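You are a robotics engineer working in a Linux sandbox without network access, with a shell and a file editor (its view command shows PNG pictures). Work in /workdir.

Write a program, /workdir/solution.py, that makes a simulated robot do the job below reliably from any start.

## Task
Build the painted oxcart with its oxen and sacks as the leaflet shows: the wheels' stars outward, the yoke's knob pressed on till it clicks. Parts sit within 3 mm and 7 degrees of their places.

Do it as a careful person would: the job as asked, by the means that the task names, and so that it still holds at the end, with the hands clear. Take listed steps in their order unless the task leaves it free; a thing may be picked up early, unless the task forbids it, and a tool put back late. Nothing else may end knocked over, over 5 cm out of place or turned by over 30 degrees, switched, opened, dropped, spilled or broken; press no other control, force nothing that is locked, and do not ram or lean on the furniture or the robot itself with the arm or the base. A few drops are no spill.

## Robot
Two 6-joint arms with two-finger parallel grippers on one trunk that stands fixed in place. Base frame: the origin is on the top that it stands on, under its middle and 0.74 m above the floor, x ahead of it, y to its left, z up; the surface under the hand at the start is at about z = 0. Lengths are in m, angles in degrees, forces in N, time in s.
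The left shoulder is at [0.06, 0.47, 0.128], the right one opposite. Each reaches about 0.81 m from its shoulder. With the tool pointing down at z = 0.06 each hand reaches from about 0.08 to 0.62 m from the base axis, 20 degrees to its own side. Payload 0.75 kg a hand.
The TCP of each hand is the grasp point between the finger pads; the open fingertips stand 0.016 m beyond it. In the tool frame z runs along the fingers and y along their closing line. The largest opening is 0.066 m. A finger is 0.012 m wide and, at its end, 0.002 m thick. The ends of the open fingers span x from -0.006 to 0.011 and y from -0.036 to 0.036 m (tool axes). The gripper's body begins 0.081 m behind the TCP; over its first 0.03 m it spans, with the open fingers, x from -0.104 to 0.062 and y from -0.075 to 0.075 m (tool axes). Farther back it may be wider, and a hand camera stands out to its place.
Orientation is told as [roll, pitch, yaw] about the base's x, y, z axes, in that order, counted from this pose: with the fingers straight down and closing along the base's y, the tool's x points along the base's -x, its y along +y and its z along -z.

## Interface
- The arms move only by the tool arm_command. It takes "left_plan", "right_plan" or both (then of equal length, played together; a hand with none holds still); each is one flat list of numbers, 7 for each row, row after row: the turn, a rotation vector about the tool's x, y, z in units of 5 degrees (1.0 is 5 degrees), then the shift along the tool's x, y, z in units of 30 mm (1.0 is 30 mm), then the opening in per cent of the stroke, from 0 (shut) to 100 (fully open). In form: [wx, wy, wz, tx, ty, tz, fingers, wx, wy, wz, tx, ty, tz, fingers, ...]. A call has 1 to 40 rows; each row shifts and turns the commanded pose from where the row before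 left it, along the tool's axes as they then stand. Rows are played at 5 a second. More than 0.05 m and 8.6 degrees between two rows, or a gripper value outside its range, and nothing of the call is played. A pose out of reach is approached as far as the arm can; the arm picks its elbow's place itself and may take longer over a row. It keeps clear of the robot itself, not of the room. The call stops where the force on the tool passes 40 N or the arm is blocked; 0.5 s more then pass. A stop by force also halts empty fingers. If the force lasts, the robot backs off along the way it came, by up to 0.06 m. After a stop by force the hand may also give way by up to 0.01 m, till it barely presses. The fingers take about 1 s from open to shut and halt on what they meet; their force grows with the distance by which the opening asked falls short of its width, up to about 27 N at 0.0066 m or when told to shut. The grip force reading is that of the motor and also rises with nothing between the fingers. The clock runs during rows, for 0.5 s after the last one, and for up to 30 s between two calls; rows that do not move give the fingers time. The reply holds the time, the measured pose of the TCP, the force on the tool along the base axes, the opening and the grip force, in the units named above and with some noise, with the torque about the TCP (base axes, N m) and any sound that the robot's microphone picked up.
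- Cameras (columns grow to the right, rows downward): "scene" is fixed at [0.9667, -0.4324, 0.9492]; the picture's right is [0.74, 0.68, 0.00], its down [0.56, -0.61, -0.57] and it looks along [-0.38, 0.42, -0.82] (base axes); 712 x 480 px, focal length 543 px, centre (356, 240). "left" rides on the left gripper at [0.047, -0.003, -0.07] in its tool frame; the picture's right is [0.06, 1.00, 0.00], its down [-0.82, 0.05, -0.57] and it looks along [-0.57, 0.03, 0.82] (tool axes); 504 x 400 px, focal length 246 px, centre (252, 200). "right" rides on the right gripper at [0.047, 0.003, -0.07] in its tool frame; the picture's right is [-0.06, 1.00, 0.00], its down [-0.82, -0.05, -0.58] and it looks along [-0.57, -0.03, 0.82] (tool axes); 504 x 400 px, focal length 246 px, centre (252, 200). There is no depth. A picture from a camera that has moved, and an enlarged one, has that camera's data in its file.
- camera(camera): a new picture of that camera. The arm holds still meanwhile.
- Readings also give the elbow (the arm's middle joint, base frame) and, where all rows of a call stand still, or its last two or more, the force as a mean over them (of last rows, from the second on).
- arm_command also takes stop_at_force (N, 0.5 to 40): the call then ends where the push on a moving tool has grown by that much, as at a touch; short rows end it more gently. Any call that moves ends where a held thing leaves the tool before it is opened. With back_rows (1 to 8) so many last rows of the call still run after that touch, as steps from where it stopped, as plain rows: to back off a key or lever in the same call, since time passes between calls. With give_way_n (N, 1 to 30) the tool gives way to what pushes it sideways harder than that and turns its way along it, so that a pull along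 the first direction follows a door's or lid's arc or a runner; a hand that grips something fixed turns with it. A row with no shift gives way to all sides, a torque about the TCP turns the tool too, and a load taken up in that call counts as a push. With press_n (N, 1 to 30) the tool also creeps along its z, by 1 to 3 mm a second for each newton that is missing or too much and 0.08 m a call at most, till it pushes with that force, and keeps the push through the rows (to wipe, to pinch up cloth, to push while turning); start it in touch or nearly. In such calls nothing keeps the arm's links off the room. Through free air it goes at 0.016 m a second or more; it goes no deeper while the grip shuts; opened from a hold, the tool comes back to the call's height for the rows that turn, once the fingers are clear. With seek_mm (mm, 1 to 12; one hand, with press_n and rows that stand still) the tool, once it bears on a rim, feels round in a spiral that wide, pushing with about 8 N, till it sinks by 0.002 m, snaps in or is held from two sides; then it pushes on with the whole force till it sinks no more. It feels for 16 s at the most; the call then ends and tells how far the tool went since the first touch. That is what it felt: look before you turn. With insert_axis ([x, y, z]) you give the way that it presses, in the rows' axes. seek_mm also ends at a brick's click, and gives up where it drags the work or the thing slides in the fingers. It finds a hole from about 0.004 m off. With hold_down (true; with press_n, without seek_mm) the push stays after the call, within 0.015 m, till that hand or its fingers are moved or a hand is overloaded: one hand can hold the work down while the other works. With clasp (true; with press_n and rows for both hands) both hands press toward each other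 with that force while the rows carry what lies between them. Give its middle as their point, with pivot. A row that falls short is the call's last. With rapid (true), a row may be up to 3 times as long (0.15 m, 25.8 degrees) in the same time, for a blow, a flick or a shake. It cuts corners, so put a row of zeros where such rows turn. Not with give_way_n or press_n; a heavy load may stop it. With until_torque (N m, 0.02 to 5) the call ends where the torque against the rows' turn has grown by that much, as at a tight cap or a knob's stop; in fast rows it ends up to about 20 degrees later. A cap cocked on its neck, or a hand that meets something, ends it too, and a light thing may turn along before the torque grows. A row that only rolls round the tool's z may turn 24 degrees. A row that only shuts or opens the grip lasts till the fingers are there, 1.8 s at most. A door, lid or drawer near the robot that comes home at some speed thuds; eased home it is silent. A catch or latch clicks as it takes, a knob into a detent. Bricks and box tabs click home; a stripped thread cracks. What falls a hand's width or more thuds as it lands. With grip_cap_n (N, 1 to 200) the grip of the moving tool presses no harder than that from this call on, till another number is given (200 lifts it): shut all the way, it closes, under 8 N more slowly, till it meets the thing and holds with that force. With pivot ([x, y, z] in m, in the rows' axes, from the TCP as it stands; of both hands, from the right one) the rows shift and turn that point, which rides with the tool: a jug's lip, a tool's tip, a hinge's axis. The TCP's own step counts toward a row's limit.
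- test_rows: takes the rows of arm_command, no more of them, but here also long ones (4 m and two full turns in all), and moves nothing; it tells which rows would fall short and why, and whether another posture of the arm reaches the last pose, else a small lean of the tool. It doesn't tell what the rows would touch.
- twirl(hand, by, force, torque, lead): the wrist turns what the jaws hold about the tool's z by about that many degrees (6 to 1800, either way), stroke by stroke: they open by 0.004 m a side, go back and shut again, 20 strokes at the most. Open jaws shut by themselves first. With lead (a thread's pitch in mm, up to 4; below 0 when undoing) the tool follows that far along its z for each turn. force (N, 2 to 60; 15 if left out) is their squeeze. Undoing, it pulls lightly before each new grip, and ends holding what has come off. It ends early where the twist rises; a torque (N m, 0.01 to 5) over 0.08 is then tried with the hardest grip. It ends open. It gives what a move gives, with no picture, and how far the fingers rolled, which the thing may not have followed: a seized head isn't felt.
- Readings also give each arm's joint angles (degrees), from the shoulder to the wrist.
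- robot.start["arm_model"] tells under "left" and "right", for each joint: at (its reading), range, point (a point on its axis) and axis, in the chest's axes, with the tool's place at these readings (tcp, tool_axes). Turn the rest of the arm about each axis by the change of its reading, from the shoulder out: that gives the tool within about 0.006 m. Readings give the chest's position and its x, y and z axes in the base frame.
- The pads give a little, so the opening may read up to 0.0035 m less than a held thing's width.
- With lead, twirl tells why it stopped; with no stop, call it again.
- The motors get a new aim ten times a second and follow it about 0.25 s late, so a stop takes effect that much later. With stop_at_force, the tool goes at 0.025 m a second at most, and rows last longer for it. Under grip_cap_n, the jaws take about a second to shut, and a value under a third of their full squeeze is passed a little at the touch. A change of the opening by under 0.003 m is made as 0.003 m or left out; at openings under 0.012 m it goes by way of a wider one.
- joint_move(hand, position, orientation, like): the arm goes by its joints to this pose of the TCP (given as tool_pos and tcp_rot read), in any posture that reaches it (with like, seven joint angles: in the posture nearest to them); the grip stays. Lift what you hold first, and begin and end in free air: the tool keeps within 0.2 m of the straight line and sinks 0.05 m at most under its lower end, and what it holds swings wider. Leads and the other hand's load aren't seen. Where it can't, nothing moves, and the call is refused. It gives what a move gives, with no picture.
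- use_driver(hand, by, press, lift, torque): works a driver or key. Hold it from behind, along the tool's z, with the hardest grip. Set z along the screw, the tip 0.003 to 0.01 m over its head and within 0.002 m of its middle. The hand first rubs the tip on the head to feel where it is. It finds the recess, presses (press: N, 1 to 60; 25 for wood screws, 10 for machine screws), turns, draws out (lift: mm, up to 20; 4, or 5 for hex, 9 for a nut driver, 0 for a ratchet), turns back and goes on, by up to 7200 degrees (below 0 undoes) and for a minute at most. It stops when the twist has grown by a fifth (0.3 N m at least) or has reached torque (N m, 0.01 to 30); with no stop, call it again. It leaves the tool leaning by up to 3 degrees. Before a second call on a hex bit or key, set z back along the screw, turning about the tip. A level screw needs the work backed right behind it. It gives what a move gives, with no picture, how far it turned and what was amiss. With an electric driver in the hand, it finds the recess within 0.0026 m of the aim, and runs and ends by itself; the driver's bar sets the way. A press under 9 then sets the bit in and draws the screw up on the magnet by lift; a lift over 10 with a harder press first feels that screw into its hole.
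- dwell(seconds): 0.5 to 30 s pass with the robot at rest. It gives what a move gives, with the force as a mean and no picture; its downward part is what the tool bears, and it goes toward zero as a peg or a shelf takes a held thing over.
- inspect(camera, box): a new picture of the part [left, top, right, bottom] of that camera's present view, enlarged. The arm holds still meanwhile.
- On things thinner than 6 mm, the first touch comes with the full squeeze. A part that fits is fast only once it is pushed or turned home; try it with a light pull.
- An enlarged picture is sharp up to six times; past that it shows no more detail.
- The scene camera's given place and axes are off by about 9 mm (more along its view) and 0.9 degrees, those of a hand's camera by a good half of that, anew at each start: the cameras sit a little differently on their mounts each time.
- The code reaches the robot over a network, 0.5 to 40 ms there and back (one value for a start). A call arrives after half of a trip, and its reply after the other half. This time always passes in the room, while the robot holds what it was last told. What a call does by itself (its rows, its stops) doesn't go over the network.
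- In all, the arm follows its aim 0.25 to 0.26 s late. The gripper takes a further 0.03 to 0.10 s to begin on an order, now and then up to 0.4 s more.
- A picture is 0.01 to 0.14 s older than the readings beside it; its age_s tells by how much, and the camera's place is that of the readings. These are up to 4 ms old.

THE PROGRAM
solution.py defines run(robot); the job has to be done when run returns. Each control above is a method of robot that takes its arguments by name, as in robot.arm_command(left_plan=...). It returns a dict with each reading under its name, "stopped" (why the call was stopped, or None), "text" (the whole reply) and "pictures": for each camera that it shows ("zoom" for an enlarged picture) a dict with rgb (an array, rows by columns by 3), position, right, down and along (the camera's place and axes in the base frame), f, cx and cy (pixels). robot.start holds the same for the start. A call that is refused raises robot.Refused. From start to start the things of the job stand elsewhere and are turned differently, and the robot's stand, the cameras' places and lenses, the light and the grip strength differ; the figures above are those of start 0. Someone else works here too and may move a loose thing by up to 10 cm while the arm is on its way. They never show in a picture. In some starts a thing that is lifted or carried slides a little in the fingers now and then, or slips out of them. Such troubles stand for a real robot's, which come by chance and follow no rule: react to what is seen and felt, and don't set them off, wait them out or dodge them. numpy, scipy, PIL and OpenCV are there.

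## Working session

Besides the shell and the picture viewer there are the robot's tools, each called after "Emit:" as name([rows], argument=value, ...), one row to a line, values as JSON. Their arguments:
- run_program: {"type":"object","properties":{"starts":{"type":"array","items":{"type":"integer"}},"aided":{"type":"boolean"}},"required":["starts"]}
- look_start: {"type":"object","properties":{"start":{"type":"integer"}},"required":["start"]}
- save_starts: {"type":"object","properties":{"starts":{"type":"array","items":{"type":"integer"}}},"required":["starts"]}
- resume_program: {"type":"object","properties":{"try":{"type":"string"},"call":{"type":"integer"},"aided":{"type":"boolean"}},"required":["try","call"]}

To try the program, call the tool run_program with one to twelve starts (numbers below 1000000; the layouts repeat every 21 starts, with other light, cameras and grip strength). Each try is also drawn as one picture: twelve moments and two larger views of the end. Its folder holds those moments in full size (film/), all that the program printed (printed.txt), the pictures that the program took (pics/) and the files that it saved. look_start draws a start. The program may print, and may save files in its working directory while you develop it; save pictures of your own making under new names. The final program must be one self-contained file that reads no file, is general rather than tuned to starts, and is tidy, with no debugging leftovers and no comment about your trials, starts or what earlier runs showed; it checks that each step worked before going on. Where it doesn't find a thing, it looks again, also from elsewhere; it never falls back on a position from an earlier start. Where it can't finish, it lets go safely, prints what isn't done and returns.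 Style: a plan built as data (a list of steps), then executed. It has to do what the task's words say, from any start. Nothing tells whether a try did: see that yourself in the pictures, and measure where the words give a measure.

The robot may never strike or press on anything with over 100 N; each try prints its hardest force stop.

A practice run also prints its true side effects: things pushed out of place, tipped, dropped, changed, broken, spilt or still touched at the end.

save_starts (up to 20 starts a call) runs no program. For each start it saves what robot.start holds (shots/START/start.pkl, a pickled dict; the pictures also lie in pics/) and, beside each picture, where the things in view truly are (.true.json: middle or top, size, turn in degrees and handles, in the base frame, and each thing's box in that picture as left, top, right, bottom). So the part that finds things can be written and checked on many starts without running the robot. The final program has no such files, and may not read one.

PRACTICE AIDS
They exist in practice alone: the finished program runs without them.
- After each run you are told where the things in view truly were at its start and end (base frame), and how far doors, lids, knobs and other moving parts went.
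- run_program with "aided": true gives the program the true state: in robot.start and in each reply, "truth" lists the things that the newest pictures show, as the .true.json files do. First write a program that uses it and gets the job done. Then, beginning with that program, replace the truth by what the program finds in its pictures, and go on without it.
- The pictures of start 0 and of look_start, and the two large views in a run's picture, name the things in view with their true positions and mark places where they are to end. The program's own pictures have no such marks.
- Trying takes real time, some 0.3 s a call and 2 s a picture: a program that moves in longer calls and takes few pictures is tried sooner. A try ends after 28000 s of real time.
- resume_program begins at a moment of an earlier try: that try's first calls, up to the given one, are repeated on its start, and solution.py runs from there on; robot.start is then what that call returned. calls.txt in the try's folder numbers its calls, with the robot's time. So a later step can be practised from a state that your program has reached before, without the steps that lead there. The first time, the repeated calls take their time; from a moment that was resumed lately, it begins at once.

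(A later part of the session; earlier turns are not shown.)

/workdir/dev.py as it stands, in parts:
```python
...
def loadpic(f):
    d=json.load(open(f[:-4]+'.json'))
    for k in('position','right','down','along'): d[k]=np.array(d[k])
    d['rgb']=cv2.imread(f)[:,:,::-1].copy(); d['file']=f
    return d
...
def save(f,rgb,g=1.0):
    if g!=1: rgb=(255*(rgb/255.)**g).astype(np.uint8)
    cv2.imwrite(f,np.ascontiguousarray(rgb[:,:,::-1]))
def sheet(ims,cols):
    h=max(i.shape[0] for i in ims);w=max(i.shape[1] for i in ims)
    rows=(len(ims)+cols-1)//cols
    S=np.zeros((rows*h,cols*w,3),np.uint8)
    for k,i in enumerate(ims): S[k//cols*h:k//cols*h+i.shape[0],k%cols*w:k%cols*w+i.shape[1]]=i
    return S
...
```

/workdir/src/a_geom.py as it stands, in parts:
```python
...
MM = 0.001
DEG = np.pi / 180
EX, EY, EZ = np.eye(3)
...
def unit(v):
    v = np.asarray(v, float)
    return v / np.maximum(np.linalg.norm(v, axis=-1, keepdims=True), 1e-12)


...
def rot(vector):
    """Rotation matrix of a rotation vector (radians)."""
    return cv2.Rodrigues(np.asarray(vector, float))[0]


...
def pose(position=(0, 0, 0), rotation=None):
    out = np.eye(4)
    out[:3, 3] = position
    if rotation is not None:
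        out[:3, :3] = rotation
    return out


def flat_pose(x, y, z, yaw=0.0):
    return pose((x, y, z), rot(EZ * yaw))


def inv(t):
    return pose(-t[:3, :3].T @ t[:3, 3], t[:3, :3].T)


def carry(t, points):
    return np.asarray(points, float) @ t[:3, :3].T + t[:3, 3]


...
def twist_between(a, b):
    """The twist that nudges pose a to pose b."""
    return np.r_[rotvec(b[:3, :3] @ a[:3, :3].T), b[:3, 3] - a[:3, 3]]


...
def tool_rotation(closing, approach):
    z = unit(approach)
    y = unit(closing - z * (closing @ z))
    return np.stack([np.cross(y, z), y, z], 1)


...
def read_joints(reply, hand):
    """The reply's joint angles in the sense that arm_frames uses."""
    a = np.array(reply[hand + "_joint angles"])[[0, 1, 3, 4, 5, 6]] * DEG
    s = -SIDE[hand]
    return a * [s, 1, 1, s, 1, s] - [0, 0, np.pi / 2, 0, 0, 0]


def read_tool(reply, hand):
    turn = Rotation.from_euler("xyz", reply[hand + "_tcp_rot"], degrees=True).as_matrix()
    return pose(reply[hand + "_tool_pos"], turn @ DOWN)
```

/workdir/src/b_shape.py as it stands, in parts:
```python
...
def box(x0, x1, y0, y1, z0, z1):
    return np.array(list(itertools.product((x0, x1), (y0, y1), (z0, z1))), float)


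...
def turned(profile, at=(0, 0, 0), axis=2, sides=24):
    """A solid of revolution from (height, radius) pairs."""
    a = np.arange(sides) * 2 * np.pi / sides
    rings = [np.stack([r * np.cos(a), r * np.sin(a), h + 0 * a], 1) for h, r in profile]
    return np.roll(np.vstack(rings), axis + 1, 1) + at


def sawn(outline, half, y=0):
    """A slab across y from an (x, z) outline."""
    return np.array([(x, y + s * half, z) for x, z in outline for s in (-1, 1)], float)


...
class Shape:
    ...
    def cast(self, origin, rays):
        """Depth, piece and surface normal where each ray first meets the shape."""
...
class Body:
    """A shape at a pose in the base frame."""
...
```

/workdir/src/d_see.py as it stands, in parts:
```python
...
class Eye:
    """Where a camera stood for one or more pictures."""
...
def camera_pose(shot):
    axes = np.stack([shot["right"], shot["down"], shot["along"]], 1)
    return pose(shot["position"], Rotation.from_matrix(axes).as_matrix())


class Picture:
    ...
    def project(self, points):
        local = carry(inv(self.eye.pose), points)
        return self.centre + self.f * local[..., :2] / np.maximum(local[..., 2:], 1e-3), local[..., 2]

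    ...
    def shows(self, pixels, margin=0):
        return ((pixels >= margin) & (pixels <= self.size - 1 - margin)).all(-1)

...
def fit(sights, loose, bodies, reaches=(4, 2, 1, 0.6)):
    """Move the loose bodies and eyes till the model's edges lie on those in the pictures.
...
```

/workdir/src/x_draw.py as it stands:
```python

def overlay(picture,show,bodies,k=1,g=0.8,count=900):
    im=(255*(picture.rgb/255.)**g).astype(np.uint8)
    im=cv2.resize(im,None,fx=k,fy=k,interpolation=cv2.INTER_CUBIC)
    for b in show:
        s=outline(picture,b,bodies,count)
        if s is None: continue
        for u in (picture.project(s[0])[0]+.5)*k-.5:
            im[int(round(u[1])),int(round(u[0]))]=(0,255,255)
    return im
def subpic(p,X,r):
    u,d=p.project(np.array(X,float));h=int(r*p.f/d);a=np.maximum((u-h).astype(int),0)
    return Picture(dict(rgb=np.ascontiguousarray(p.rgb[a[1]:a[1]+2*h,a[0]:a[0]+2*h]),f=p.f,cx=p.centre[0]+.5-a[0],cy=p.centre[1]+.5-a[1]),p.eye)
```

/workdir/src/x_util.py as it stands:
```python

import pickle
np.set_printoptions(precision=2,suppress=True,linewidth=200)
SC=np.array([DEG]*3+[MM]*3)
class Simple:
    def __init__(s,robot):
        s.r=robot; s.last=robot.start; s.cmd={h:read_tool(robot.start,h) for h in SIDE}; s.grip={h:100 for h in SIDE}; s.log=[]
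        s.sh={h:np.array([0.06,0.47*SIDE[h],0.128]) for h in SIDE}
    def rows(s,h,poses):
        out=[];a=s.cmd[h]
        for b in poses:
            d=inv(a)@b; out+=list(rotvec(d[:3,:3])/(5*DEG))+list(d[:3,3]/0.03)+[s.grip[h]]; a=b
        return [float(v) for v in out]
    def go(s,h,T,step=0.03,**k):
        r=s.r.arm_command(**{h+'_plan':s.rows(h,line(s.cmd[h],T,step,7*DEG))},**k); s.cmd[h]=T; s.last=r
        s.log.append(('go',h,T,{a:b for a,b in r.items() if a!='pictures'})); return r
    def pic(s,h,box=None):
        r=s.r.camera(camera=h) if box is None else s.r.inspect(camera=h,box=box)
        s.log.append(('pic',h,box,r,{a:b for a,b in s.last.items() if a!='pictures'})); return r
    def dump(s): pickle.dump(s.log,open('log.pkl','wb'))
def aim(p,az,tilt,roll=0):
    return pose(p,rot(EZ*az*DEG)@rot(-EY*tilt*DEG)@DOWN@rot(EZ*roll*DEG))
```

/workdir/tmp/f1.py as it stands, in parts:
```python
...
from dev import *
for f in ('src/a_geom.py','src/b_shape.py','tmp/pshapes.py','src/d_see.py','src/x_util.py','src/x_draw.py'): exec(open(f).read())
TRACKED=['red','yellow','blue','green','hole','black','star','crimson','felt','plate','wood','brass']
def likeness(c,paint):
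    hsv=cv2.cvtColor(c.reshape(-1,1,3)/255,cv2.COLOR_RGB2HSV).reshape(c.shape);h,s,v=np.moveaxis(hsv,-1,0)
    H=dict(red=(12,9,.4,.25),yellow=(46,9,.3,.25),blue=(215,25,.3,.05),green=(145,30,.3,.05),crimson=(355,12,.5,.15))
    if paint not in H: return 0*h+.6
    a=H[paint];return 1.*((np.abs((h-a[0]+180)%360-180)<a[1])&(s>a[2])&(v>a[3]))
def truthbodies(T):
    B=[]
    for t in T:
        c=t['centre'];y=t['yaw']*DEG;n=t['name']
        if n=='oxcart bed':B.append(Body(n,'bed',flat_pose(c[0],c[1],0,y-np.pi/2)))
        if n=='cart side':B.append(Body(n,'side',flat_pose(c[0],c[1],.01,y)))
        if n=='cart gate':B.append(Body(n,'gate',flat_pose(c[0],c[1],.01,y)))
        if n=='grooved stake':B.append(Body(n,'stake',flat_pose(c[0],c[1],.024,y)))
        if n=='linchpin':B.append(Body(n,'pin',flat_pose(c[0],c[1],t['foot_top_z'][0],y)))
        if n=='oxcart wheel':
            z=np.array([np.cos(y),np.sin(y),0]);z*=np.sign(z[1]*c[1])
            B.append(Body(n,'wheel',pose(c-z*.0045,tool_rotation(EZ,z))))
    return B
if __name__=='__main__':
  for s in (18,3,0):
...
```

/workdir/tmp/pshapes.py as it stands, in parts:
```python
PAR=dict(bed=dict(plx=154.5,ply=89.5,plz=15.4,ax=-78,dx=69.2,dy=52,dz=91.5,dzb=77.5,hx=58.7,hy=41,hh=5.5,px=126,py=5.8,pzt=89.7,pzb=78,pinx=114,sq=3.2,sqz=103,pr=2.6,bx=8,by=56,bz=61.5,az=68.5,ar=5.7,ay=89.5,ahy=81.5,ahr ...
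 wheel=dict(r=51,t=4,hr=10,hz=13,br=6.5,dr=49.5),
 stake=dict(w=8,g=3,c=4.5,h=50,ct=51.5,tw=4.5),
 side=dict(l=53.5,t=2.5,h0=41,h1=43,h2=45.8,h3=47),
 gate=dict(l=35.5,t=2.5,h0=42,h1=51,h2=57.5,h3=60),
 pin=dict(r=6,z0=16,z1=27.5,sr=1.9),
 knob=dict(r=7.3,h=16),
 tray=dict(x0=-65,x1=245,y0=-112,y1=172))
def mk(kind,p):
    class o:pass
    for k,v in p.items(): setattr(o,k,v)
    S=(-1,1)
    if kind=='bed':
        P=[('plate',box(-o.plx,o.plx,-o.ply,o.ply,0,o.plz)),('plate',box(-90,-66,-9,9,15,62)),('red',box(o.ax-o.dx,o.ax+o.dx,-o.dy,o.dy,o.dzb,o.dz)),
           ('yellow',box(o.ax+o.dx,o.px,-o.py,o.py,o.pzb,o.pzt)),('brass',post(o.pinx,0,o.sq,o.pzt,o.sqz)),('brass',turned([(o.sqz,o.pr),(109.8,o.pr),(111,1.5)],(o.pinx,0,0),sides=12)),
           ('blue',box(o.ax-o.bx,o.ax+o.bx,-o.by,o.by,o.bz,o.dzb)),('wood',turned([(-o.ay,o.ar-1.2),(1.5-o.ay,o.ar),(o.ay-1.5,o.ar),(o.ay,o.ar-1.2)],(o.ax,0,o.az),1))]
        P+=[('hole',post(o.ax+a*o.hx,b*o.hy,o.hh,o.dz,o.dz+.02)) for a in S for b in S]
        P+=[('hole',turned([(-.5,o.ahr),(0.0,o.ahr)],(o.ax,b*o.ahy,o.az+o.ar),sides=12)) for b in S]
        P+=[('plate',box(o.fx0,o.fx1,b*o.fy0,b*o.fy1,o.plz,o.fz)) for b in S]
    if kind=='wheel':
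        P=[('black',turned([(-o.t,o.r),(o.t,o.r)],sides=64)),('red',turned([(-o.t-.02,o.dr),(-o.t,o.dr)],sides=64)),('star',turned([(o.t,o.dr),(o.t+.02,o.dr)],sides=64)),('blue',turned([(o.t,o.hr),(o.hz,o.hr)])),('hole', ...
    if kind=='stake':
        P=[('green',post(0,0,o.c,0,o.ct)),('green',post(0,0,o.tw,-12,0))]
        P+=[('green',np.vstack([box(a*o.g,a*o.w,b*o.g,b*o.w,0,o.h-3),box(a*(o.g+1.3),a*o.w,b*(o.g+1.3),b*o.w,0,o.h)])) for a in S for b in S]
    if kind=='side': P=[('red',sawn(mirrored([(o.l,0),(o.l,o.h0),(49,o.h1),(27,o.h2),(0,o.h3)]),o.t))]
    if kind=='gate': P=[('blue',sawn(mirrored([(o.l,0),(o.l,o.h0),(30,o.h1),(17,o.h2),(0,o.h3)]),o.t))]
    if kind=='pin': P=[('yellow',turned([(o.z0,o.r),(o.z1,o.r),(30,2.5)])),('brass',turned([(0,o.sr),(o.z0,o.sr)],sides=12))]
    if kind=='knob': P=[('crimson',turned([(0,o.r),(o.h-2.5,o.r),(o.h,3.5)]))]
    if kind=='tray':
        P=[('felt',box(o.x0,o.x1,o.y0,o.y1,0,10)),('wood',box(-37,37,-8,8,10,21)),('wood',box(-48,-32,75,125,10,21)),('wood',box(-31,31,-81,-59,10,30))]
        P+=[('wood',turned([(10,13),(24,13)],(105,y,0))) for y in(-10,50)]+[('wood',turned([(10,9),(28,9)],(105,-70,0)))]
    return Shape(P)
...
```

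```bash
cd /workdir && python3 - <<'E'
s=open('tmp/pshapes.py').read()
s=s.replace(" tray=dict(x0=-65,x1=245,y0=-112,y1=172))",""" tray=dict(x0=-70,x1=235,y0=-105,y1=172,sx=37,sy=8,sz=21,gx=8,gy=25,wx=31,wy=11,wz=30,cr=13,cz=24,hr=9,hz=28,hx=105,hy=-68),
 sack=dict(r0=19,r1=23,r2=23.4,r3=22.5,r4=17,r5=8,r6=12),
 ox=dict(bw=15,a0=20,a1=63,b0=8,b1=70,c0=-57,c1=61,d0=-61,d1=46,e0=-53,e1=29,f1=26,g1=30,nw=8.5,n0=40,n1=62,n2=45,hw=10,h0=65,h1=42,h2=58,h3=36,h4=52,h5=67,p0=-59,p1=24,pw=14.5,pz=5),
 )""")
s=s.replace("""        P=[('felt'""","""        P=[('felt',box(o.x0,o.x1,o.y0,o.y1,0,10)),('wood',box(-o.sx,o.sx,-o.sy,o.sy,10,o.sz)),('wood',box(-40-o.gx,-40+o.gx,100-o.gy,100+o.gy,10,o.sz)),('wood',box(-o.wx,o.wx,-70-o.wy,-70+o.wy,10,o.wz))]
        P+=[('wood',turned([(10,o.cr),(o.cz,o.cr)],(105,y,0))) for y in(-10,50)]+[('wood',turned([(10,o.hr),(o.hz,o.hr)],(o.hx,o.hy,0)))]
        if kind=='trayL':P=[(a,b*[1,-1,1]) for a,b in P]
    if kind=='sack': P=[('tan',turned([(0,o.r0),(6,o.r1),(20,o.r2),(32,o.r3),(44,o.r4),(54,o.r5)])),('tan',turned([(54,7.5),(57,7.5),(67,o.r6)],sides=12))]
    if kind=='ox':
        P=[('white',sawn([(o.a0,o.a1),(o.b0,o.b1),(o.c0,o.c1),(o.d0,o.d1),(o.e0,o.e1),(-7,o.f1),(o.a0,o.g1)],o.bw)),('white',sawn([(o.n0,o.n1),(o.a0,60),(o.a0,34),(o.n0,o.n2)],o.nw)),('white',sawn([(o.n0,o.h5),(o.n0,46),(o.h2,o.h3),(o.h0,o.h1),(o.h4,o.h5)],o.hw)),('green',box(o.p0,o.p1,-o.pw,o.pw,0,o.pz))]
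        P+=[('leg',box(x-5,x+5,y-4,y+4,5,30)) for x in(11.5,-47.5) for y in(-8.5,8.5)]
    if 0:
        P=[('felt'""").replace("kind=='tray'","kind[:4]=='tray'")
s=s.replace("ax=-78,","ax=-75,").replace("px=126","px=129").replace("pinx=114","pinx=117").replace("fx0=21.7,fx1=116.2","fx0=24.7,fx1=119.2").replace("box(-90,-66","box(-87,-63")
s+="SHAPES['trayL']=mk('trayL',PAR['tray'])\n"
open('tmp/pshapes.py','w').write(s)
s=open('tmp/f1.py').read()
s=s.replace("        if n=='cart gate'","""        if n=='cart side':B.append(Body('tray','tray' if c[1]<0 else 'trayL',flat_pose(c[0],c[1],0,y+np.pi)))
        if n=='white ox':B.append(Body(n,'ox',flat_pose(c[0],c[1],.01,y-np.pi/2)))
        if n=='toy coffee sack' and t['tilt']==0:B.append(Body(n,'sack',flat_pose(c[0],c[1],t['foot_top_z'][0],y)))
        if n=='cart gate'""").replace("'brass']","'brass','tan','white']")
s=s[:s.index("if __name__")]
open('tmp/f1.py','w').write(s)
E
cat > tmp/f2.py <<'E'
exec(open('/workdir/tmp/f1.py').read())
def coarse(p,B):
    L={k:likeness(p.rgb.astype(np.float32),k).astype(np.float32) for k in('red','blue','green','yellow')}
    g=np.stack(np.meshgrid(np.arange(-40,544,2),np.arange(-40,440,2)),-1);best=(-1,);e0=p.eye.pose
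    for roll in(-4,0,4):
        p.eye.pose=e0@pose(rotation=rot(EZ*roll*DEG))
        pa=p.cast(g.reshape(-1,2),B)[2].reshape(g.shape[:2])
        m=sum(cv2.matchTemplate((pa==k).astype(np.float32),(L[k]-.15*(p.rgb.max(2)>60))[::2,::2].astype(np.float32),cv2.TM_CCORR)*(1 if k=='red' else 3) for k in L)
        _,v,_,u=cv2.minMaxLoc(m)
        if v>best[0] or len(best)==1:best=(v,p.eye.pose,np.array(u)*2-40.)
    d=best[2]/p.f/1.2
    p.eye.pose=best[1]@pose(rotation=rot([-d[1],d[0],0]))
OUT={}
for s in (14,17,9,12):
    L=pickle.load(open(f'runs/006_start{s}/log.pkl','rb'));P=[e for e in L if e[0]=='pic']
    B=truthbodies(P[0][3]['truth']);nom=camera_pose(P[0][3]['pictures']['scene']);eye=Eye(nom)
    full=Picture(P[0][3]['pictures']['scene'],eye);i=1;tiles=[]
    while P[i][1]=='scene': tiles.append(Picture(P[i][3]['pictures']['zoom'],eye));i+=1
    fit([(full,b) for b in B if b.kind[:4]!='tray'],{eye:(nom,[2,2,2,30,30,30])},B,(30,30,20,20,12,8,6,4))
    def vis(ps):return [(p,b) for p in ps for b in B if p.shows(p.project(b.middle)[0],-p.f*b.shape.radius/max(.05,p.project(b.middle)[1])) and p.project(b.middle)[1]>0]
    S=vis(tiles);a,_=fit(S,{eye:(nom,[2,2,2,30,30,30])},B,(4,2))
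    lo={b:(b.pose,[.01,.01,1,.5,.5,.01] if b.kind not in('wheel','side','gate','stake') else [1,1,1,.5,.5,.05]) for b in B};lo[eye]=(nom,[2,2,2,30,30,30])
    a,_=fit(S,lo,B,(3,2,1));print(s,twist_between(nom,eye.pose)/SC)
    H=[]
    for k in range(i,len(P)-1):
        e=P[k]
        if e[1]!='scene' and e[2] is None and P[k+1][1]==e[1] and P[k+1][2] is not None:
            h=e[1];n=camera_pose(e[3]['pictures'][h]);E=Eye(n);ps=[Picture(e[3]['pictures'][h],E),Picture(P[k+1][3]['pictures']['zoom'],E)]
            if e[3]['truth'][0]['centre']!=P[0][3]['truth'][0]['centre']: print('bed moved',k);continue
            coarse(ps[0],B)
            fit(vis(ps[:1]),{E:(n,[5,5,5,8,8,8])},B,(12,8,5,3))
            a,c=fit(vis(ps),{E:(n,[5,5,5,20,20,20])},B,(3,2,1))
            v=np.array(list(a.values()));ag=v[:,0]@v[:,1]/v[:,1].sum()
            T=read_tool(e[4],h);Tt=E.pose@inv(n)@T;tw=twist_between(T,Tt)
            print(h,round(ag,2),int(v[:,1].sum()),tw/SC,T[:3,:3].T@tw[:3]/DEG,T[:3,:3].T@tw[3:]/MM,np.sqrt(np.diag(c[E])[3:].sum()).round(5)/MM) if s==9 else 0
            H.append((h,ag,e[4],n,E.pose,c[E],[e[3]['pictures'][h],P[k+1][3]['pictures']['zoom']]))
    OUT[s]=dict(B=[(b.name,b.kind,b.pose) for b in B],eye=eye.pose,tiles=[e[3]['pictures']['zoom'] for e in P[1:i]],H=H)
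pickle.dump(OUT,open('tmp/cal.pkl','wb'))
E
time python3 tmp/f2.py
```

```text
14 [ 0.8  -0.19 -1.28 10.62 -5.86  4.19]
17 [ 0.31  0.27  0.04 -2.19  1.3  -1.91]
bed moved 41
bed moved 43
bed moved 45
bed moved 47
bed moved 50
bed moved 52
bed moved 54
bed moved 56
bed moved 59
bed moved 61
bed moved 63
bed moved 65
bed moved 67
bed moved 69
bed moved 72
bed moved 74
bed moved 76
bed moved 78
bed moved 81
bed moved 83
bed moved 85
bed moved 87
bed moved 90
bed moved 92
bed moved 94
bed moved 96
bed moved 99
bed moved 101
9 [ 0.3   0.04 -0.4   3.62  3.34  4.43]
left 0.32 1889 [-1.84  3.74  1.13 12.36  2.37  4.78] [ 2.48  2.76 -2.2 ] [-11.84   6.14  -1.77] 1.59
left 0.55 1467 [ -0.5   -0.2    1.86   9.57  -2.42 -19.49] [ 0.34 -0.24 -1.89] [-7.01 -2.63 20.52] 1.38
left 0.57 1928 [  0.02   1.44   1.31  14.81  -8.45 -17.1 ] [ 0.1   1.3  -1.44] [-12.37  -2.52  20.59] 0.68
left 0.52 1862 [ -0.75   0.21   1.32   7.59  -3.43 -22.15] [ 0.85 -0.03 -1.27] [-9.55 -0.99 21.63] 0.7699999999999999
left 0.22 2300 [-1.2   0.68  0.89 -6.35 -9.32 -2.4 ] [ 0.97 -0.36 -1.27] [ -2.75 -11.06   1.74] 1.1900000000000002
left 0.27 1916 [ 1.96 -0.87  1.02 -0.57 -2.77 -6.64] [-1.3   1.6  -1.18] [-2.93 -0.99  6.51] 1.16
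left 0.24 2100 [ 2.    4.67 -3.92 10.09 -3.17 -1.83] [1.62 4.94 3.77] [-9.63  2.76  3.84] 1.03
left 0.14 1762 [-4.8  -1.5   1.19  0.7  -0.4  -0.68] [ 4.43 -2.26 -1.39] [-0.71 -0.26  0.73] 1.63
left 0.26 1609 [-1.16  2.44  1.7  10.06 -1.68  0.64] [ 1.33  0.34 -2.88] [-7.57  6.45  2.35] 1.49
left 0.26 1808 [ 1.13  0.24  1.32 11.86 -4.25  2.54] [-1.59  0.59 -0.47] [-11.56   0.01   5.61] 1.1199999999999999
left 0.26 1138 [-1.42  1.47  2.48 -6.83  1.05 -2.15] [ 0.61  0.16 -3.15] [ 4.94 -5.15 -1.18] 1.36
left 0.39 1132 [ 0.46 -0.05  2.35  0.74 -9.97 -7.02] [-1.34  0.96 -1.73] [-4.89 -5.82  9.57] 1.0
left 0.38 1911 [  0.13  -1.35   1.23   7.18  -6.69 -17.99] [-0.96 -1.15 -1.05] [-4.83 -3.44 19.62] 0.95
left 0.23 1313 [ 0.65 -1.5   1.98  5.76 -9.72 -7.22] [-2.33 -0.28 -1.03] [-5.84 -5.36 10.81] 0.9700000000000001
left 0.58 1126 [  1.03   0.54   1.68  -0.58 -13.62 -11.7 ] [-0.18  1.11 -1.7 ] [-10.06  -5.01  14.02] 1.09
left 0.24 1519 [ -0.74   0.34   2.73  -5.75  -4.72 -13.61] [ 0.31 -0.24 -2.82] [ 2.28 -7.9  13.16] 1.15
left 0.18 2016 [-5.01  3.23  2.44 13.88 -1.57  1.94] [ 5.55  1.   -3.11] [-13.42   4.31  -0.1 ] 1.32
left 0.34 2525 [-2.06  1.87  1.08 10.58 -7.15 -7.54] [ 2.28  0.21 -1.91] [-9.79  1.11 11.07] 0.83
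right 0.59 1162 [ 0.02 -1.35  1.17 -4.69  4.13 -0.86] [-0.89 -1.11 -1.07] [ 6.13  1.42 -0.34] 1.09
right 0.52 1891 [ 0.07 -1.54  1.39 -5.86  0.66 -0.84] [-0.07 -1.53 -1.4 ] [ 5.77  1.5  -0.06] 1.1
right 0.5 2496 [-0.06 -0.88  0.88 -4.58 -1.41  0.18] [ 0.56 -0.65 -0.9 ] [ 4.47  1.71 -0.29] 0.9700000000000001
right 0.51 2147 [ 0.55 -1.05  1.22 -5.65  0.41 -0.75] [-0.28 -1.13 -1.24] [5.39 1.69 0.86] 0.69
right 0.47 2755 [-0.12 -1.31  1.2  -4.11 -2.85 -1.1 ] [ 0.75 -0.71 -1.44] [5.03 0.96 0.16] 0.69
right 0.52 2460 [-0.02 -1.86  0.96 -5.4  -2.87 -2.17] [ 1.42 -0.87 -1.27] [5.43 3.36 1.14] 0.59
right 0.48 2164 [ 0.46 -0.88  1.04 -5.91  3.32  1.72] [-0.07 -0.98 -1.05] [ 4.76  4.96 -1.26] 0.85
right 0.45 1661 [ 0.3  -2.16  0.8  -5.39 -2.41 -2.42] [ 1.99 -0.69 -0.98] [3.5  4.98 1.92] 0.98
right 0.33 1433 [-1.54  0.23  3.24 -9.92 -0.8   4.39] [-0.99  0.44 -3.42] [ 3.71  4.84 -9.  ] 1.8699999999999999
right 0.49 1409 [ 0.12 -2.44  0.98 -7.88 -2.87 -1.5 ] [ 1.28 -1.49 -1.76] [ 6.86  4.77 -1.67] 0.8099999999999999
right 0.57 1382 [ 0.48 -0.87  1.45 -5.79 -3.38  2.19] [ 0.38 -0.89 -1.47] [ 6.12  2.62 -2.32] 0.95
right 0.32 1002 [-3.41 -2.59  1.26 -7.79  1.43 -1.41] [ 2.12  1.15 -3.76] [ 2.66  7.36 -1.85] 0.83
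right 0.47 1190 [ 0.15 -1.55  1.39 -8.66 -0.52 -1.85] [ 0.22 -1.59 -1.33] [ 5.36  5.9  -3.89] 0.86
right 0.49 1511 [-0.34 -1.12  1.6  -7.39  2.41  0.76] [-0.28 -0.77 -1.81] [ 4.2   5.53 -3.58] 0.99
right 0.43 1342 [ 0.09 -1.87  0.98 -6.99 -0.97 -1.07] [ 1.03 -1.25 -1.35] [ 3.72  5.59 -2.44] 0.91
right 0.54 1277 [ 0.36 -1.83  1.17 -6.32 -3.59  0.66] [ 0.55 -1.32 -1.67] [ 6.35  2.33 -2.76] 0.73
right 0.43 2423 [ 0.07 -1.78  1.3  -7.14  0.16 -2.84] [ 0.61 -1.61 -1.37] [6.38 4.06 1.35] 0.84
right 0.5 2858 [-0.15 -1.18  1.06 -4.97  0.59 -1.49] [ 0.48 -0.94 -1.2 ] [4.23 3.   0.59] 0.8999999999999999
12 [-0.66  0.21 -0.06 -0.21 -1.86  8.48]
real	1m31.595s
user	2m19.033s
sys	0m2.005s
```

```bash
cd /workdir && cat > tmp/f3.py <<'E'
exec(open('/workdir/tmp/f1.py').read())
OUT=pickle.load(open('tmp/cal.pkl','rb'))
for s,D in OUT.items():
    B=[Body(*b) for b in D['B']]
    def vis(ps):return [(p,b) for p in ps for b in B if p.shows(p.project(b.middle)[0],-p.f*b.shape.radius/max(.05,p.project(b.middle)[1])) and p.project(b.middle)[1]>0]
    H=[list(h) for h in D['H']]
    for it in range(2):
      for i,e in enumerate(H):
        if e[1]>0.44:continue
        c=[j for j,o in enumerate(H) if o[0]==e[0] and o[1]>0.44]
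        if not c:continue
        for j in sorted(c,key=lambda j:abs(j-i))[it:it+1]:
            n=e[3]@inv(H[j][3])@H[j][4];E=Eye(n);ps=[Picture(x,E) for x in e[6]]
            fit(vis(ps[:1]),{E:(n,[3,3,3,10,10,10])},B,(8,8,5,3))
            a,cv=fit(vis(ps),{E:(n,[5,5,5,20,20,20])},B,(3,2,1))
            v=np.array(list(a.values()));ag=v[:,0]@v[:,1]/v[:,1].sum()
            if ag>e[1]:e[1]=ag;e[4]=E.pose;e[5]=cv[E]
    D['H']=H
    for h,ag,r,n,E,c,_ in H:
        T=read_tool(r,h);tw=twist_between(T,E@inv(n)@T)
        if (s,h) in((9,'left'),(14,'right'),(12,'left')):print(s,h,round(ag,2),tw/SC,T[:3,:3].T@tw[:3]/DEG,T[:3,:3].T@tw[3:]/MM,(read_joints(r,h)/DEG).round())
pickle.dump(OUT,open('tmp/cal.pkl','wb'))
E
export OMP_NUM_THREADS=1 OPENBLAS_NUM_THREADS=1; time python3 tmp/f3.py; python3 -c "
from dev import *
save('tmp/a.png',sheet([pickle.load(open(f'shots/{s}/start.pkl','rb'))['pictures'][h]['rgb'] for s in (9,14,12) for h in ('left','right')],3),0.7)"
```

```text
14 right 0.41 [ 4.47 -0.63 -1.19  2.57 -1.23  0.05] [-3.88  1.45  2.15] [-2.79  0.11  0.56] [  5. -12.  24.  -4.  66.  35.]
14 right 0.5 [ 4.31 -0.19 -0.96  3.54  3.69 -2.58] [-4.04 -0.81  1.59] [-3.58  3.13  3.18] [ 12. -12.  21.  -0.  72.   4.]
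14 right 0.5 [ 3.95  1.04  0.44  4.22  4.92 -1.93] [-3.76 -1.63 -0.33] [-6.3   1.24  2.13] [ 17.   6.  -8.   1.  90. -21.]
14 right 0.57 [ 4.09  1.08 -0.68  2.19  5.04 -1.95] [-4.24  0.08  0.64] [-3.33  4.35  1.98] [25.  7. -0.  1. 84. 11.]
14 right 0.53 [ 3.9   0.3  -0.61  1.8   6.14  0.84] [-2.75 -2.67  0.99] [-5.7   2.95  0.59] [ 22.  -1.   6.   9.  76. -26.]
14 right 0.48 [ 4.05  0.68 -0.37  0.24  4.97 -0.54] [-2.41 -3.23  0.84] [-4.29  2.17  1.41] [ 25.  13. -14.   7.  82. -36.]
14 right 0.46 [ 3.24  1.63 -0.32 -0.69  7.53 -2.69] [-3.6   0.56 -0.  ] [-1.89  7.36  2.59] [ 40.  13. -14.   2.  95.  22.]
14 right 0.64 [ 3.98  1.03 -0.15 -6.57  3.75 -1.93] [-1.67 -3.73  0.44] [-2.38  7.18  1.91] [ 37.  30. -36.   2.  91. -43.]
14 right 0.35 [ 3.58  3.36 -0.25  4.74  1.95 -0.73] [-4.01  0.22  2.84] [-3.49 -1.45  3.54] [ 43.  19. -11. -16.  50.   5.]
14 right 0.38 [ 3.61  1.68 -0.55 -0.63  3.78  5.05] [-2.86 -1.98  2.01] [-4.66  2.76 -3.29] [ 44.  14. -13.   6.  64. -12.]
14 right 0.55 [ 3.88  1.91  0.16 -5.05  3.25  1.77] [-3.87 -1.95 -0.07] [ 0.4   6.   -1.74] [ 47.  30. -38.   1.  97.  -6.]
14 right 0.36 [ 3.1   1.65 -1.62  1.52 -0.05  6.83] [-1.14 -1.37  3.43] [-4.93 -2.27 -4.42] [ 47.  12.   7.  -1.  29. -12.]
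14 right 0.47 [ 3.73  3.2   0.25  0.45 -2.4   3.56] [-4.05 -0.33  2.77] [-0.56 -3.02 -3.03] [ 50.  18. -11. -24.  49.  11.]
14 right 0.51 [ 3.61  2.12 -0.2  -1.06  0.62  2.17] [-3.28  0.26  2.6 ] [-0.69  1.13 -2.11] [ 56.  16. -13. -18.  56.  36.]
14 right 0.34 [ 3.48  1.62 -0.18 -2.65  1.1   4.77] [-2.44 -2.04  2.16] [-2.21  1.54 -4.87] [ 48.  25. -28.  -8.  62. -13.]
14 right 0.49 [ 4.07  1.26 -0.74 -0.62  3.02  5.19] [-3.28 -2.24  1.7 ] [-3.39  3.22 -3.82] [ 41.  21. -18.  11.  68.  -8.]
14 right 0.5 [ 4.08  2.3   0.53  1.53  2.75 -1.2 ] [-4.69 -0.22  0.42] [-2.47  1.59  1.65] [ 36.  17. -17.  -4.  78.   4.]
14 right 0.53 [ 3.98  1.03 -0.11  2.2   5.79  0.08] [-3.83 -1.11  0.99] [-4.69  3.9   1.06] [28. -9.  9.  1. 77. -2.]
9 left 0.53 [ -0.99   1.14   1.43  15.54  -8.39 -16.17] [ 0.82  0.61 -1.81] [-11.76  -1.2   20.82] [  3.  -9.  10. -11.  74.  24.]
9 left 0.55 [ -0.5   -0.2    1.86   9.57  -2.42 -19.49] [ 0.34 -0.24 -1.89] [-7.01 -2.63 20.52] [-10.  -4.   4.  -2.  83. -20.]
9 left 0.57 [  0.02   1.44   1.31  14.81  -8.45 -17.1 ] [ 0.1   1.3  -1.44] [-12.37  -2.52  20.59] [-14.   3.   1.  -4.  73.   4.]
9 left 0.52 [ -0.75   0.21   1.32   7.59  -3.43 -22.15] [ 0.85 -0.03 -1.27] [-9.55 -0.99 21.63] [-25.  10.  -4.  -0.  87.  -6.]
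9 left 0.53 [ -0.36   1.31   1.18  11.92 -11.19 -16.3 ] [ 0.88  0.72 -1.4 ] [-11.01  -0.19  20.29] [-22.   5.   5.  -1.  62.  29.]
9 left 0.59 [ -0.09   0.25   1.45  -0.3   -8.9  -22.83] [ 0.36 -0.09 -1.43] [-9.95 -1.63 22.34] [-29.  24. -29.   1. 100.  46.]
9 left 0.4 [ -1.1    1.28   1.55  12.13  -6.71 -19.45] [ 1.28  0.51 -1.83] [-9.75  0.56 21.8 ] [-37.  13.  -5.   2.  71.  -4.]
9 left 0.39 [ -0.53   0.82   1.41  10.84  -2.87 -21.  ] [ 0.56  0.68 -1.47] [-9.85 -0.48 21.67] [-37.  34. -41.  -0.  92. -28.]
9 left 0.48 [ -0.15   1.48   1.24   9.35 -17.   -10.67] [ 0.36  0.59 -1.81] [-10.65  -1.62  19.34] [-35.  16. -12. -19.  59.  18.]
9 left 0.39 [ -0.77   1.74   1.29  19.82  -7.19 -10.91] [ 0.25  1.35 -1.84] [-10.16   0.17  21.46] [-59.   6.   2.  27.  54. -50.]
9 left 0.43 [  0.05   0.97   1.92   9.57 -13.48 -12.19] [-0.19  0.94 -1.93] [-8.9  -2.4  18.35] [-50.  10.   3.  10.  49.   1.]
9 left 0.5 [ -0.24   1.39   1.63   9.81 -14.08 -11.47] [ 0.4   0.86 -1.93] [-8.78 -1.18 18.64] [-52.  10.   1.  11.  46.   8.]
9 left 0.38 [  0.13  -1.35   1.23   7.18  -6.69 -17.99] [-0.96 -1.15 -1.05] [-4.83 -3.44 19.62] [-54.  21. -24.   7.  81. -29.]
9 left 0.38 [ -0.2    1.36   2.1   13.75 -10.46 -11.69] [-0.09  1.38 -2.1 ] [-8.69 -1.97 18.86] [-62.  15.  -9.  26.  60. -27.]
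9 left 0.58 [  1.03   0.54   1.68  -0.58 -13.62 -11.7 ] [-0.18  1.11 -1.7 ] [-10.06  -5.01  14.02] [-52.  27. -39.  -5.  92.  17.]
9 left 0.46 [  0.28   0.96   1.47   6.32  -9.27 -16.14] [ 0.31  0.89 -1.5 ] [-8.52 -1.87 17.61] [-47.  26. -25.   2.  79.   2.]
9 left 0.42 [ -0.26   1.13   1.42  11.25  -5.71 -19.44] [ 0.52  0.98 -1.45] [-10.1   -1.42  20.81] [-36.  20. -18.   4.  82. -12.]
9 left 0.49 [ -0.02   1.61   1.57  12.28 -13.36 -14.2 ] [ 0.37  1.13 -1.91] [-12.35  -2.26  19.32] [-21.  -5.  13. -11.  66.  16.]
12 left 0.51 [-0.3  -0.88 -0.42 -0.91  6.59  2.81] [ 0.13 -0.89  0.47] [ 1.96  5.64 -4.06] [  3.  -9.  10. -11.  74.  24.]
12 left 0.69 [-0.23  0.13 -1.37  3.03  4.94  0.84] [0.34 0.26 1.33] [-3.92  4.29 -0.74] [-10.  -4.   5.  -2.  82. -20.]
12 left 0.56 [-0.32  0.11 -0.99  3.23  4.14  0.59] [0.56 0.06 0.89] [-1.92  4.91 -0.43] [-14.   3.   1.  -4.  73.   4.]
12 left 0.54 [-0.05 -0.94 -0.5   0.09  2.5   1.53] [-0.28 -0.91  0.48] [ 0.79  2.4  -1.49] [-25.  10.  -4.  -0.  87.  -6.]
12 left 0.58 [ 0.59 -0.85 -0.47  0.48  0.07  3.68] [-0.86 -0.15  0.72] [-1.24  0.92 -3.38] [-22.   5.   5.  -1.  62.  29.]
12 left 0.61 [-0.69 -0.34 -0.64  2.9  -0.02 -0.13] [-0.18 -0.73  0.66] [-0.81  2.79 -0.04] [-29.  23. -28.   1. 100.  46.]
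12 left 0.56 [-0.66  0.07 -1.06  3.69  5.45  1.72] [ 0.8  -0.32  0.91] [-0.5   6.6  -1.54] [-37.  13.  -4.   2.  70.  -4.]
12 left 0.52 [-0.49 -0.2  -1.7   1.59  5.45  4.54] [ 0.56 -0.22  1.68] [-1.08  5.47 -4.66] [-37.  36. -43.   0.  94. -29.]
12 left 0.43 [-0.03 -0.92 -0.33  1.73  3.79  4.15] [-0.36 -0.54  0.73] [-0.93  2.93 -5.02] [-35.  15. -11. -19.  59.  18.]
12 left 0.49 [-0.   -0.66 -0.8  -3.17  3.49  3.04] [ 0.32 -0.61  0.78] [ 1.46  2.19 -4.96] [-59.   6.   2.  27.  55. -50.]
12 left 0.4 [-0.53  0.06 -1.13  0.9   5.16  5.85] [ 0.82 -0.57  0.74] [ 0.69  4.75 -6.21] [-51.  10.   3.  10.  48.   1.]
12 left 0.35 [ 0.04 -0.59 -0.7   1.    1.91  4.8 ] [-0.14 -0.42  0.8 ] [-1.17  2.98 -4.18] [-52.  10.   2.  11.  46.   7.]
12 left 0.42 [-0.79 -0.25 -1.02  0.43  5.18  5.17] [ 0.84 -0.58  0.83] [ 0.5   4.98 -5.36] [-54.  21. -24.   7.  81. -29.]
12 left 0.32 [-0.21 -0.56 -0.97 -0.26  2.2   2.77] [ 0.26 -0.78  0.79] [ 0.14  2.14 -2.83] [-63.  15.  -9.  26.  61. -28.]
12 left 0.5 [-0.62 -0.79 -0.87  2.74  0.79  2.91] [-0.34 -0.84  0.97] [-0.79  2.76 -2.9 ] [-52.  28. -39.  -5.  92.  17.]
12 left 0.37 [-0.51 -0.53 -1.03  1.9   3.31  3.6 ] [ 0.09 -0.77  1.  ] [ 0.69  3.75 -3.61] [-47.  27. -25.   2.  80.   2.]
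12 left 0.52 [-0.98  0.29 -1.24  3.4   5.79  2.45] [ 1.16 -0.2   1.09] [-1.01  6.78 -2.01] [-37.  20. -19.   4.  82. -13.]
12 left 0.5 [ 0.35 -0.68 -0.71  1.99  1.72  1.3 ] [-0.42 -0.28  0.91] [-1.08  2.42 -1.28] [-21.  -5.  13. -11.  66.  16.]
real	0m33.802s
user	0m32.629s
sys	0m1.136s
```

View /workdir/tmp/a.png

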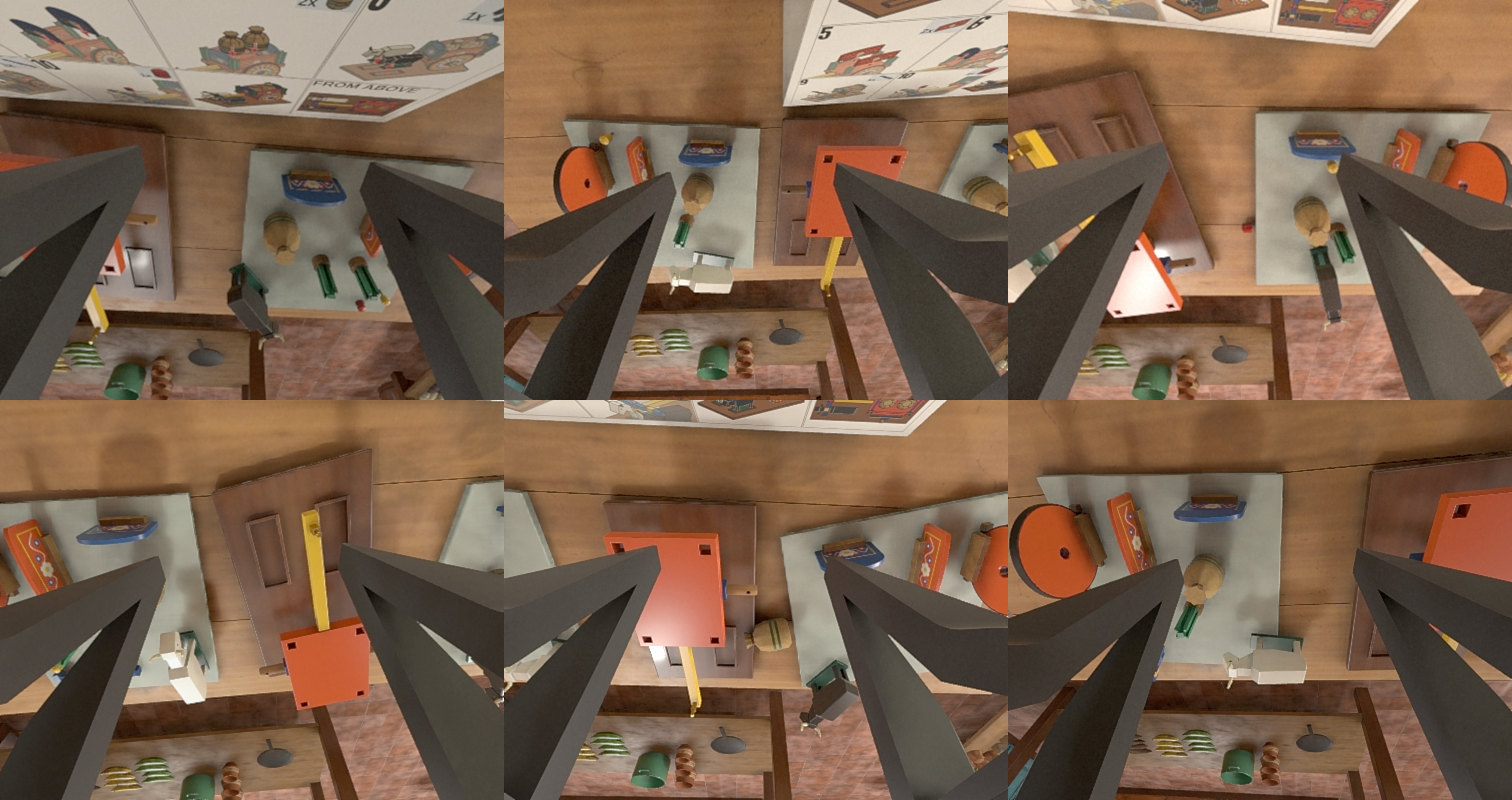

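```bash
cd /workdir && cat > tmp/e3.py <<'E'
def run(robot):
    s=Simple(robot)
    s.go('right',aim([0.25,-0.62,0.28],-30,0));h='left'
    r=s.pic('scene');p=Picture(r['pictures']['scene'],Eye(camera_pose(r['pictures']['scene'])))
    P=np.array([0.55,0.45,0.33]);v=unit(p.eye.pose[:3,3]-P);y=unit(np.cross(EZ,v));z=np.cross(y,v)
    s.go(h,aim([.45,.4,.3],0,20))
    for roll,g in ((0,100),(0,0),(90,0),(90,100),(170,100)):
        s.grip[h]=g;T=pose(P,tool_rotation(y,z)@rot(EZ*roll*DEG));s.go(h,T);s.go(h,T)
        u=p.project(carry(T,[0,0,-0.1]))[0];s.pic('scene',[u[0]-170,max(0,u[1]-115),u[0]+170,u[1]+115])
        u=p.project(carry(T,[0,0,-0.03]))[0];s.pic('scene',[u[0]-75,u[1]-50,u[0]+75,u[1]+50])
    T=aim([0.45,0.25,0.2],0,-20);s.go(h,T)
    for g in (100,50,20,0):
        s.grip[h]=g;r=s.go(h,T);s.go(h,T);s.pic(h);s.pic(h,[126,80,378,280])
    s.grip[h]=100
    s.go(h,aim([0.3,0.3,0.2],-90,0));s.go(h,aim([0.29,0.15,0.14],-175,10));s.pic(h);s.pic(h,[126,0,378,200]);s.pic(h,[126,100,378,300])
    s.dump()
E
cat src/a_geom.py src/d_see.py src/x_util.py tmp/e3.py > solution.py
```

```text
(no output)
```

Emit:
run_program(starts=[10])

```text
start 10: the program crashed; ended at 9 s after 6 calls; force stops 0; side effects: none; picture: runs/007_start10/film.png
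truly, at the start (base frame, m): oxcart bed middle [0.498, -0.014, 0.056], turned 93.0 degrees; oxcart wheel middle [0.39, -0.385, 0.061], turned -99.0 degrees; linchpin middle [0.477, -0.283, 0.025], turned 109.0 degrees; grooved stake middle [0.503, -0.339, 0.045], turned 81.0 degrees; grooved stake middle [0.513, -0.279, 0.045], turned 81.0 degrees; cart side middle [0.401, -0.313, 0.034], turned 171.0 degrees; cart gate middle [0.377, -0.208, 0.04], turned 81.0 degrees; toy coffee sack middle [0.491, -0.165, 0.044], turned 16.0 degrees; white ox middle [0.609, -0.204, 0.05], turned -134.0 degrees; oxcart wheel middle [0.41, 0.383, 0.061], turned -91.0 degrees; linchpin middle [0.58, 0.414, 0.025], turned -127.0 degrees; grooved stake middle [0.517, 0.322, 0.045], turned 91.0 degrees; grooved stake middle [0.518, 0.262, 0.045], turned 91.0 degrees; cart side middle [0.412, 0.31, 0.034], turned -179.0 degrees; cart gate middle [0.374, 0.209, 0.04], turned 91.0 degrees; toy coffee sack middle [0.638, 0.381, 0.044], turned 4.0 degrees
truly, at the end (base frame, m): oxcart bed middle [0.498, -0.014, 0.056], turned 93.0 degrees; oxcart wheel middle [0.39, -0.385, 0.061], turned -99.0 degrees; linchpin middle [0.477, -0.283, 0.025], turned 109.0 degrees; grooved stake middle [0.503, -0.339, 0.045], turned 81.0 degrees; grooved stake middle [0.513, -0.279, 0.045], turned 81.0 degrees; cart side middle [0.401, -0.313, 0.034], turned 171.0 degrees; cart gate middle [0.377, -0.208, 0.04], turned 81.0 degrees; toy coffee sack middle [0.491, -0.165, 0.044], turned 16.0 degrees; white ox middle [0.609, -0.204, 0.05], turned -134.0 degrees; oxcart wheel middle [0.41, 0.383, 0.061], turned -91.0 degrees; linchpin middle [0.58, 0.414, 0.025], turned -127.0 degrees; grooved stake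 middle [0.517, 0.322, 0.045], turned 91.0 degrees; grooved stake middle [0.518, 0.262, 0.045], turned 91.0 degrees; cart side middle [0.412, 0.31, 0.034], turned -179.0 degrees; cart gate middle [0.374, 0.209, 0.04], turned 91.0 degrees; toy coffee sack middle [0.638, 0.381, 0.044], turned 4.0 degrees
Traceback (most recent call last):
  File "solution.py", line 348, in run
    u=p.project(carry(T,[0,0,-0.1]))[0];s.pic('scene',[u[0]-170,max(0,u[1]-115),u[0]+170,u[1]+115])
                                        ~~~~~^^^^^^^^^^^^^^^^^^^^^^^^^^^^^^^^^^^^^^^^^^^^^^^^^^^^^^
  File "solution.py", line 335, in pic
    r=s.r.camera(camera=h) if box is None else s.r.inspect(camera=h,box=box)
                                               ~~~~~~~~~~~^^^^^^^^^^^^^^^^^^
Refused: 734.2184468292031 is not a number from 0 to 712
```

```bash
cd /workdir && python3 -c "
from dev import *
F=sorted(glob.glob('runs/007_start10/pics/*.png'))[4:]
P=[loadpic(f) for f in F];print([(f[-12:],p['f']) for f,p in zip(F,P)])
save('tmp/a.png',sheet([P[i]['rgb'] for i in (0,1,4,5,8,3)],2),0.5)
save('tmp/b.png',sheet([p['rgb'] for p in P[10:]],4),0.55)
"
```

```text
[]Traceback (most recent call last):
  File "<string>", line 5, in <module>
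    save('tmp/a.png',sheet([P[i]['rgb'] for i in (0,1,4,5,8,3)],2),0.5)
                            ~^^^
IndexError: list index out of range
```

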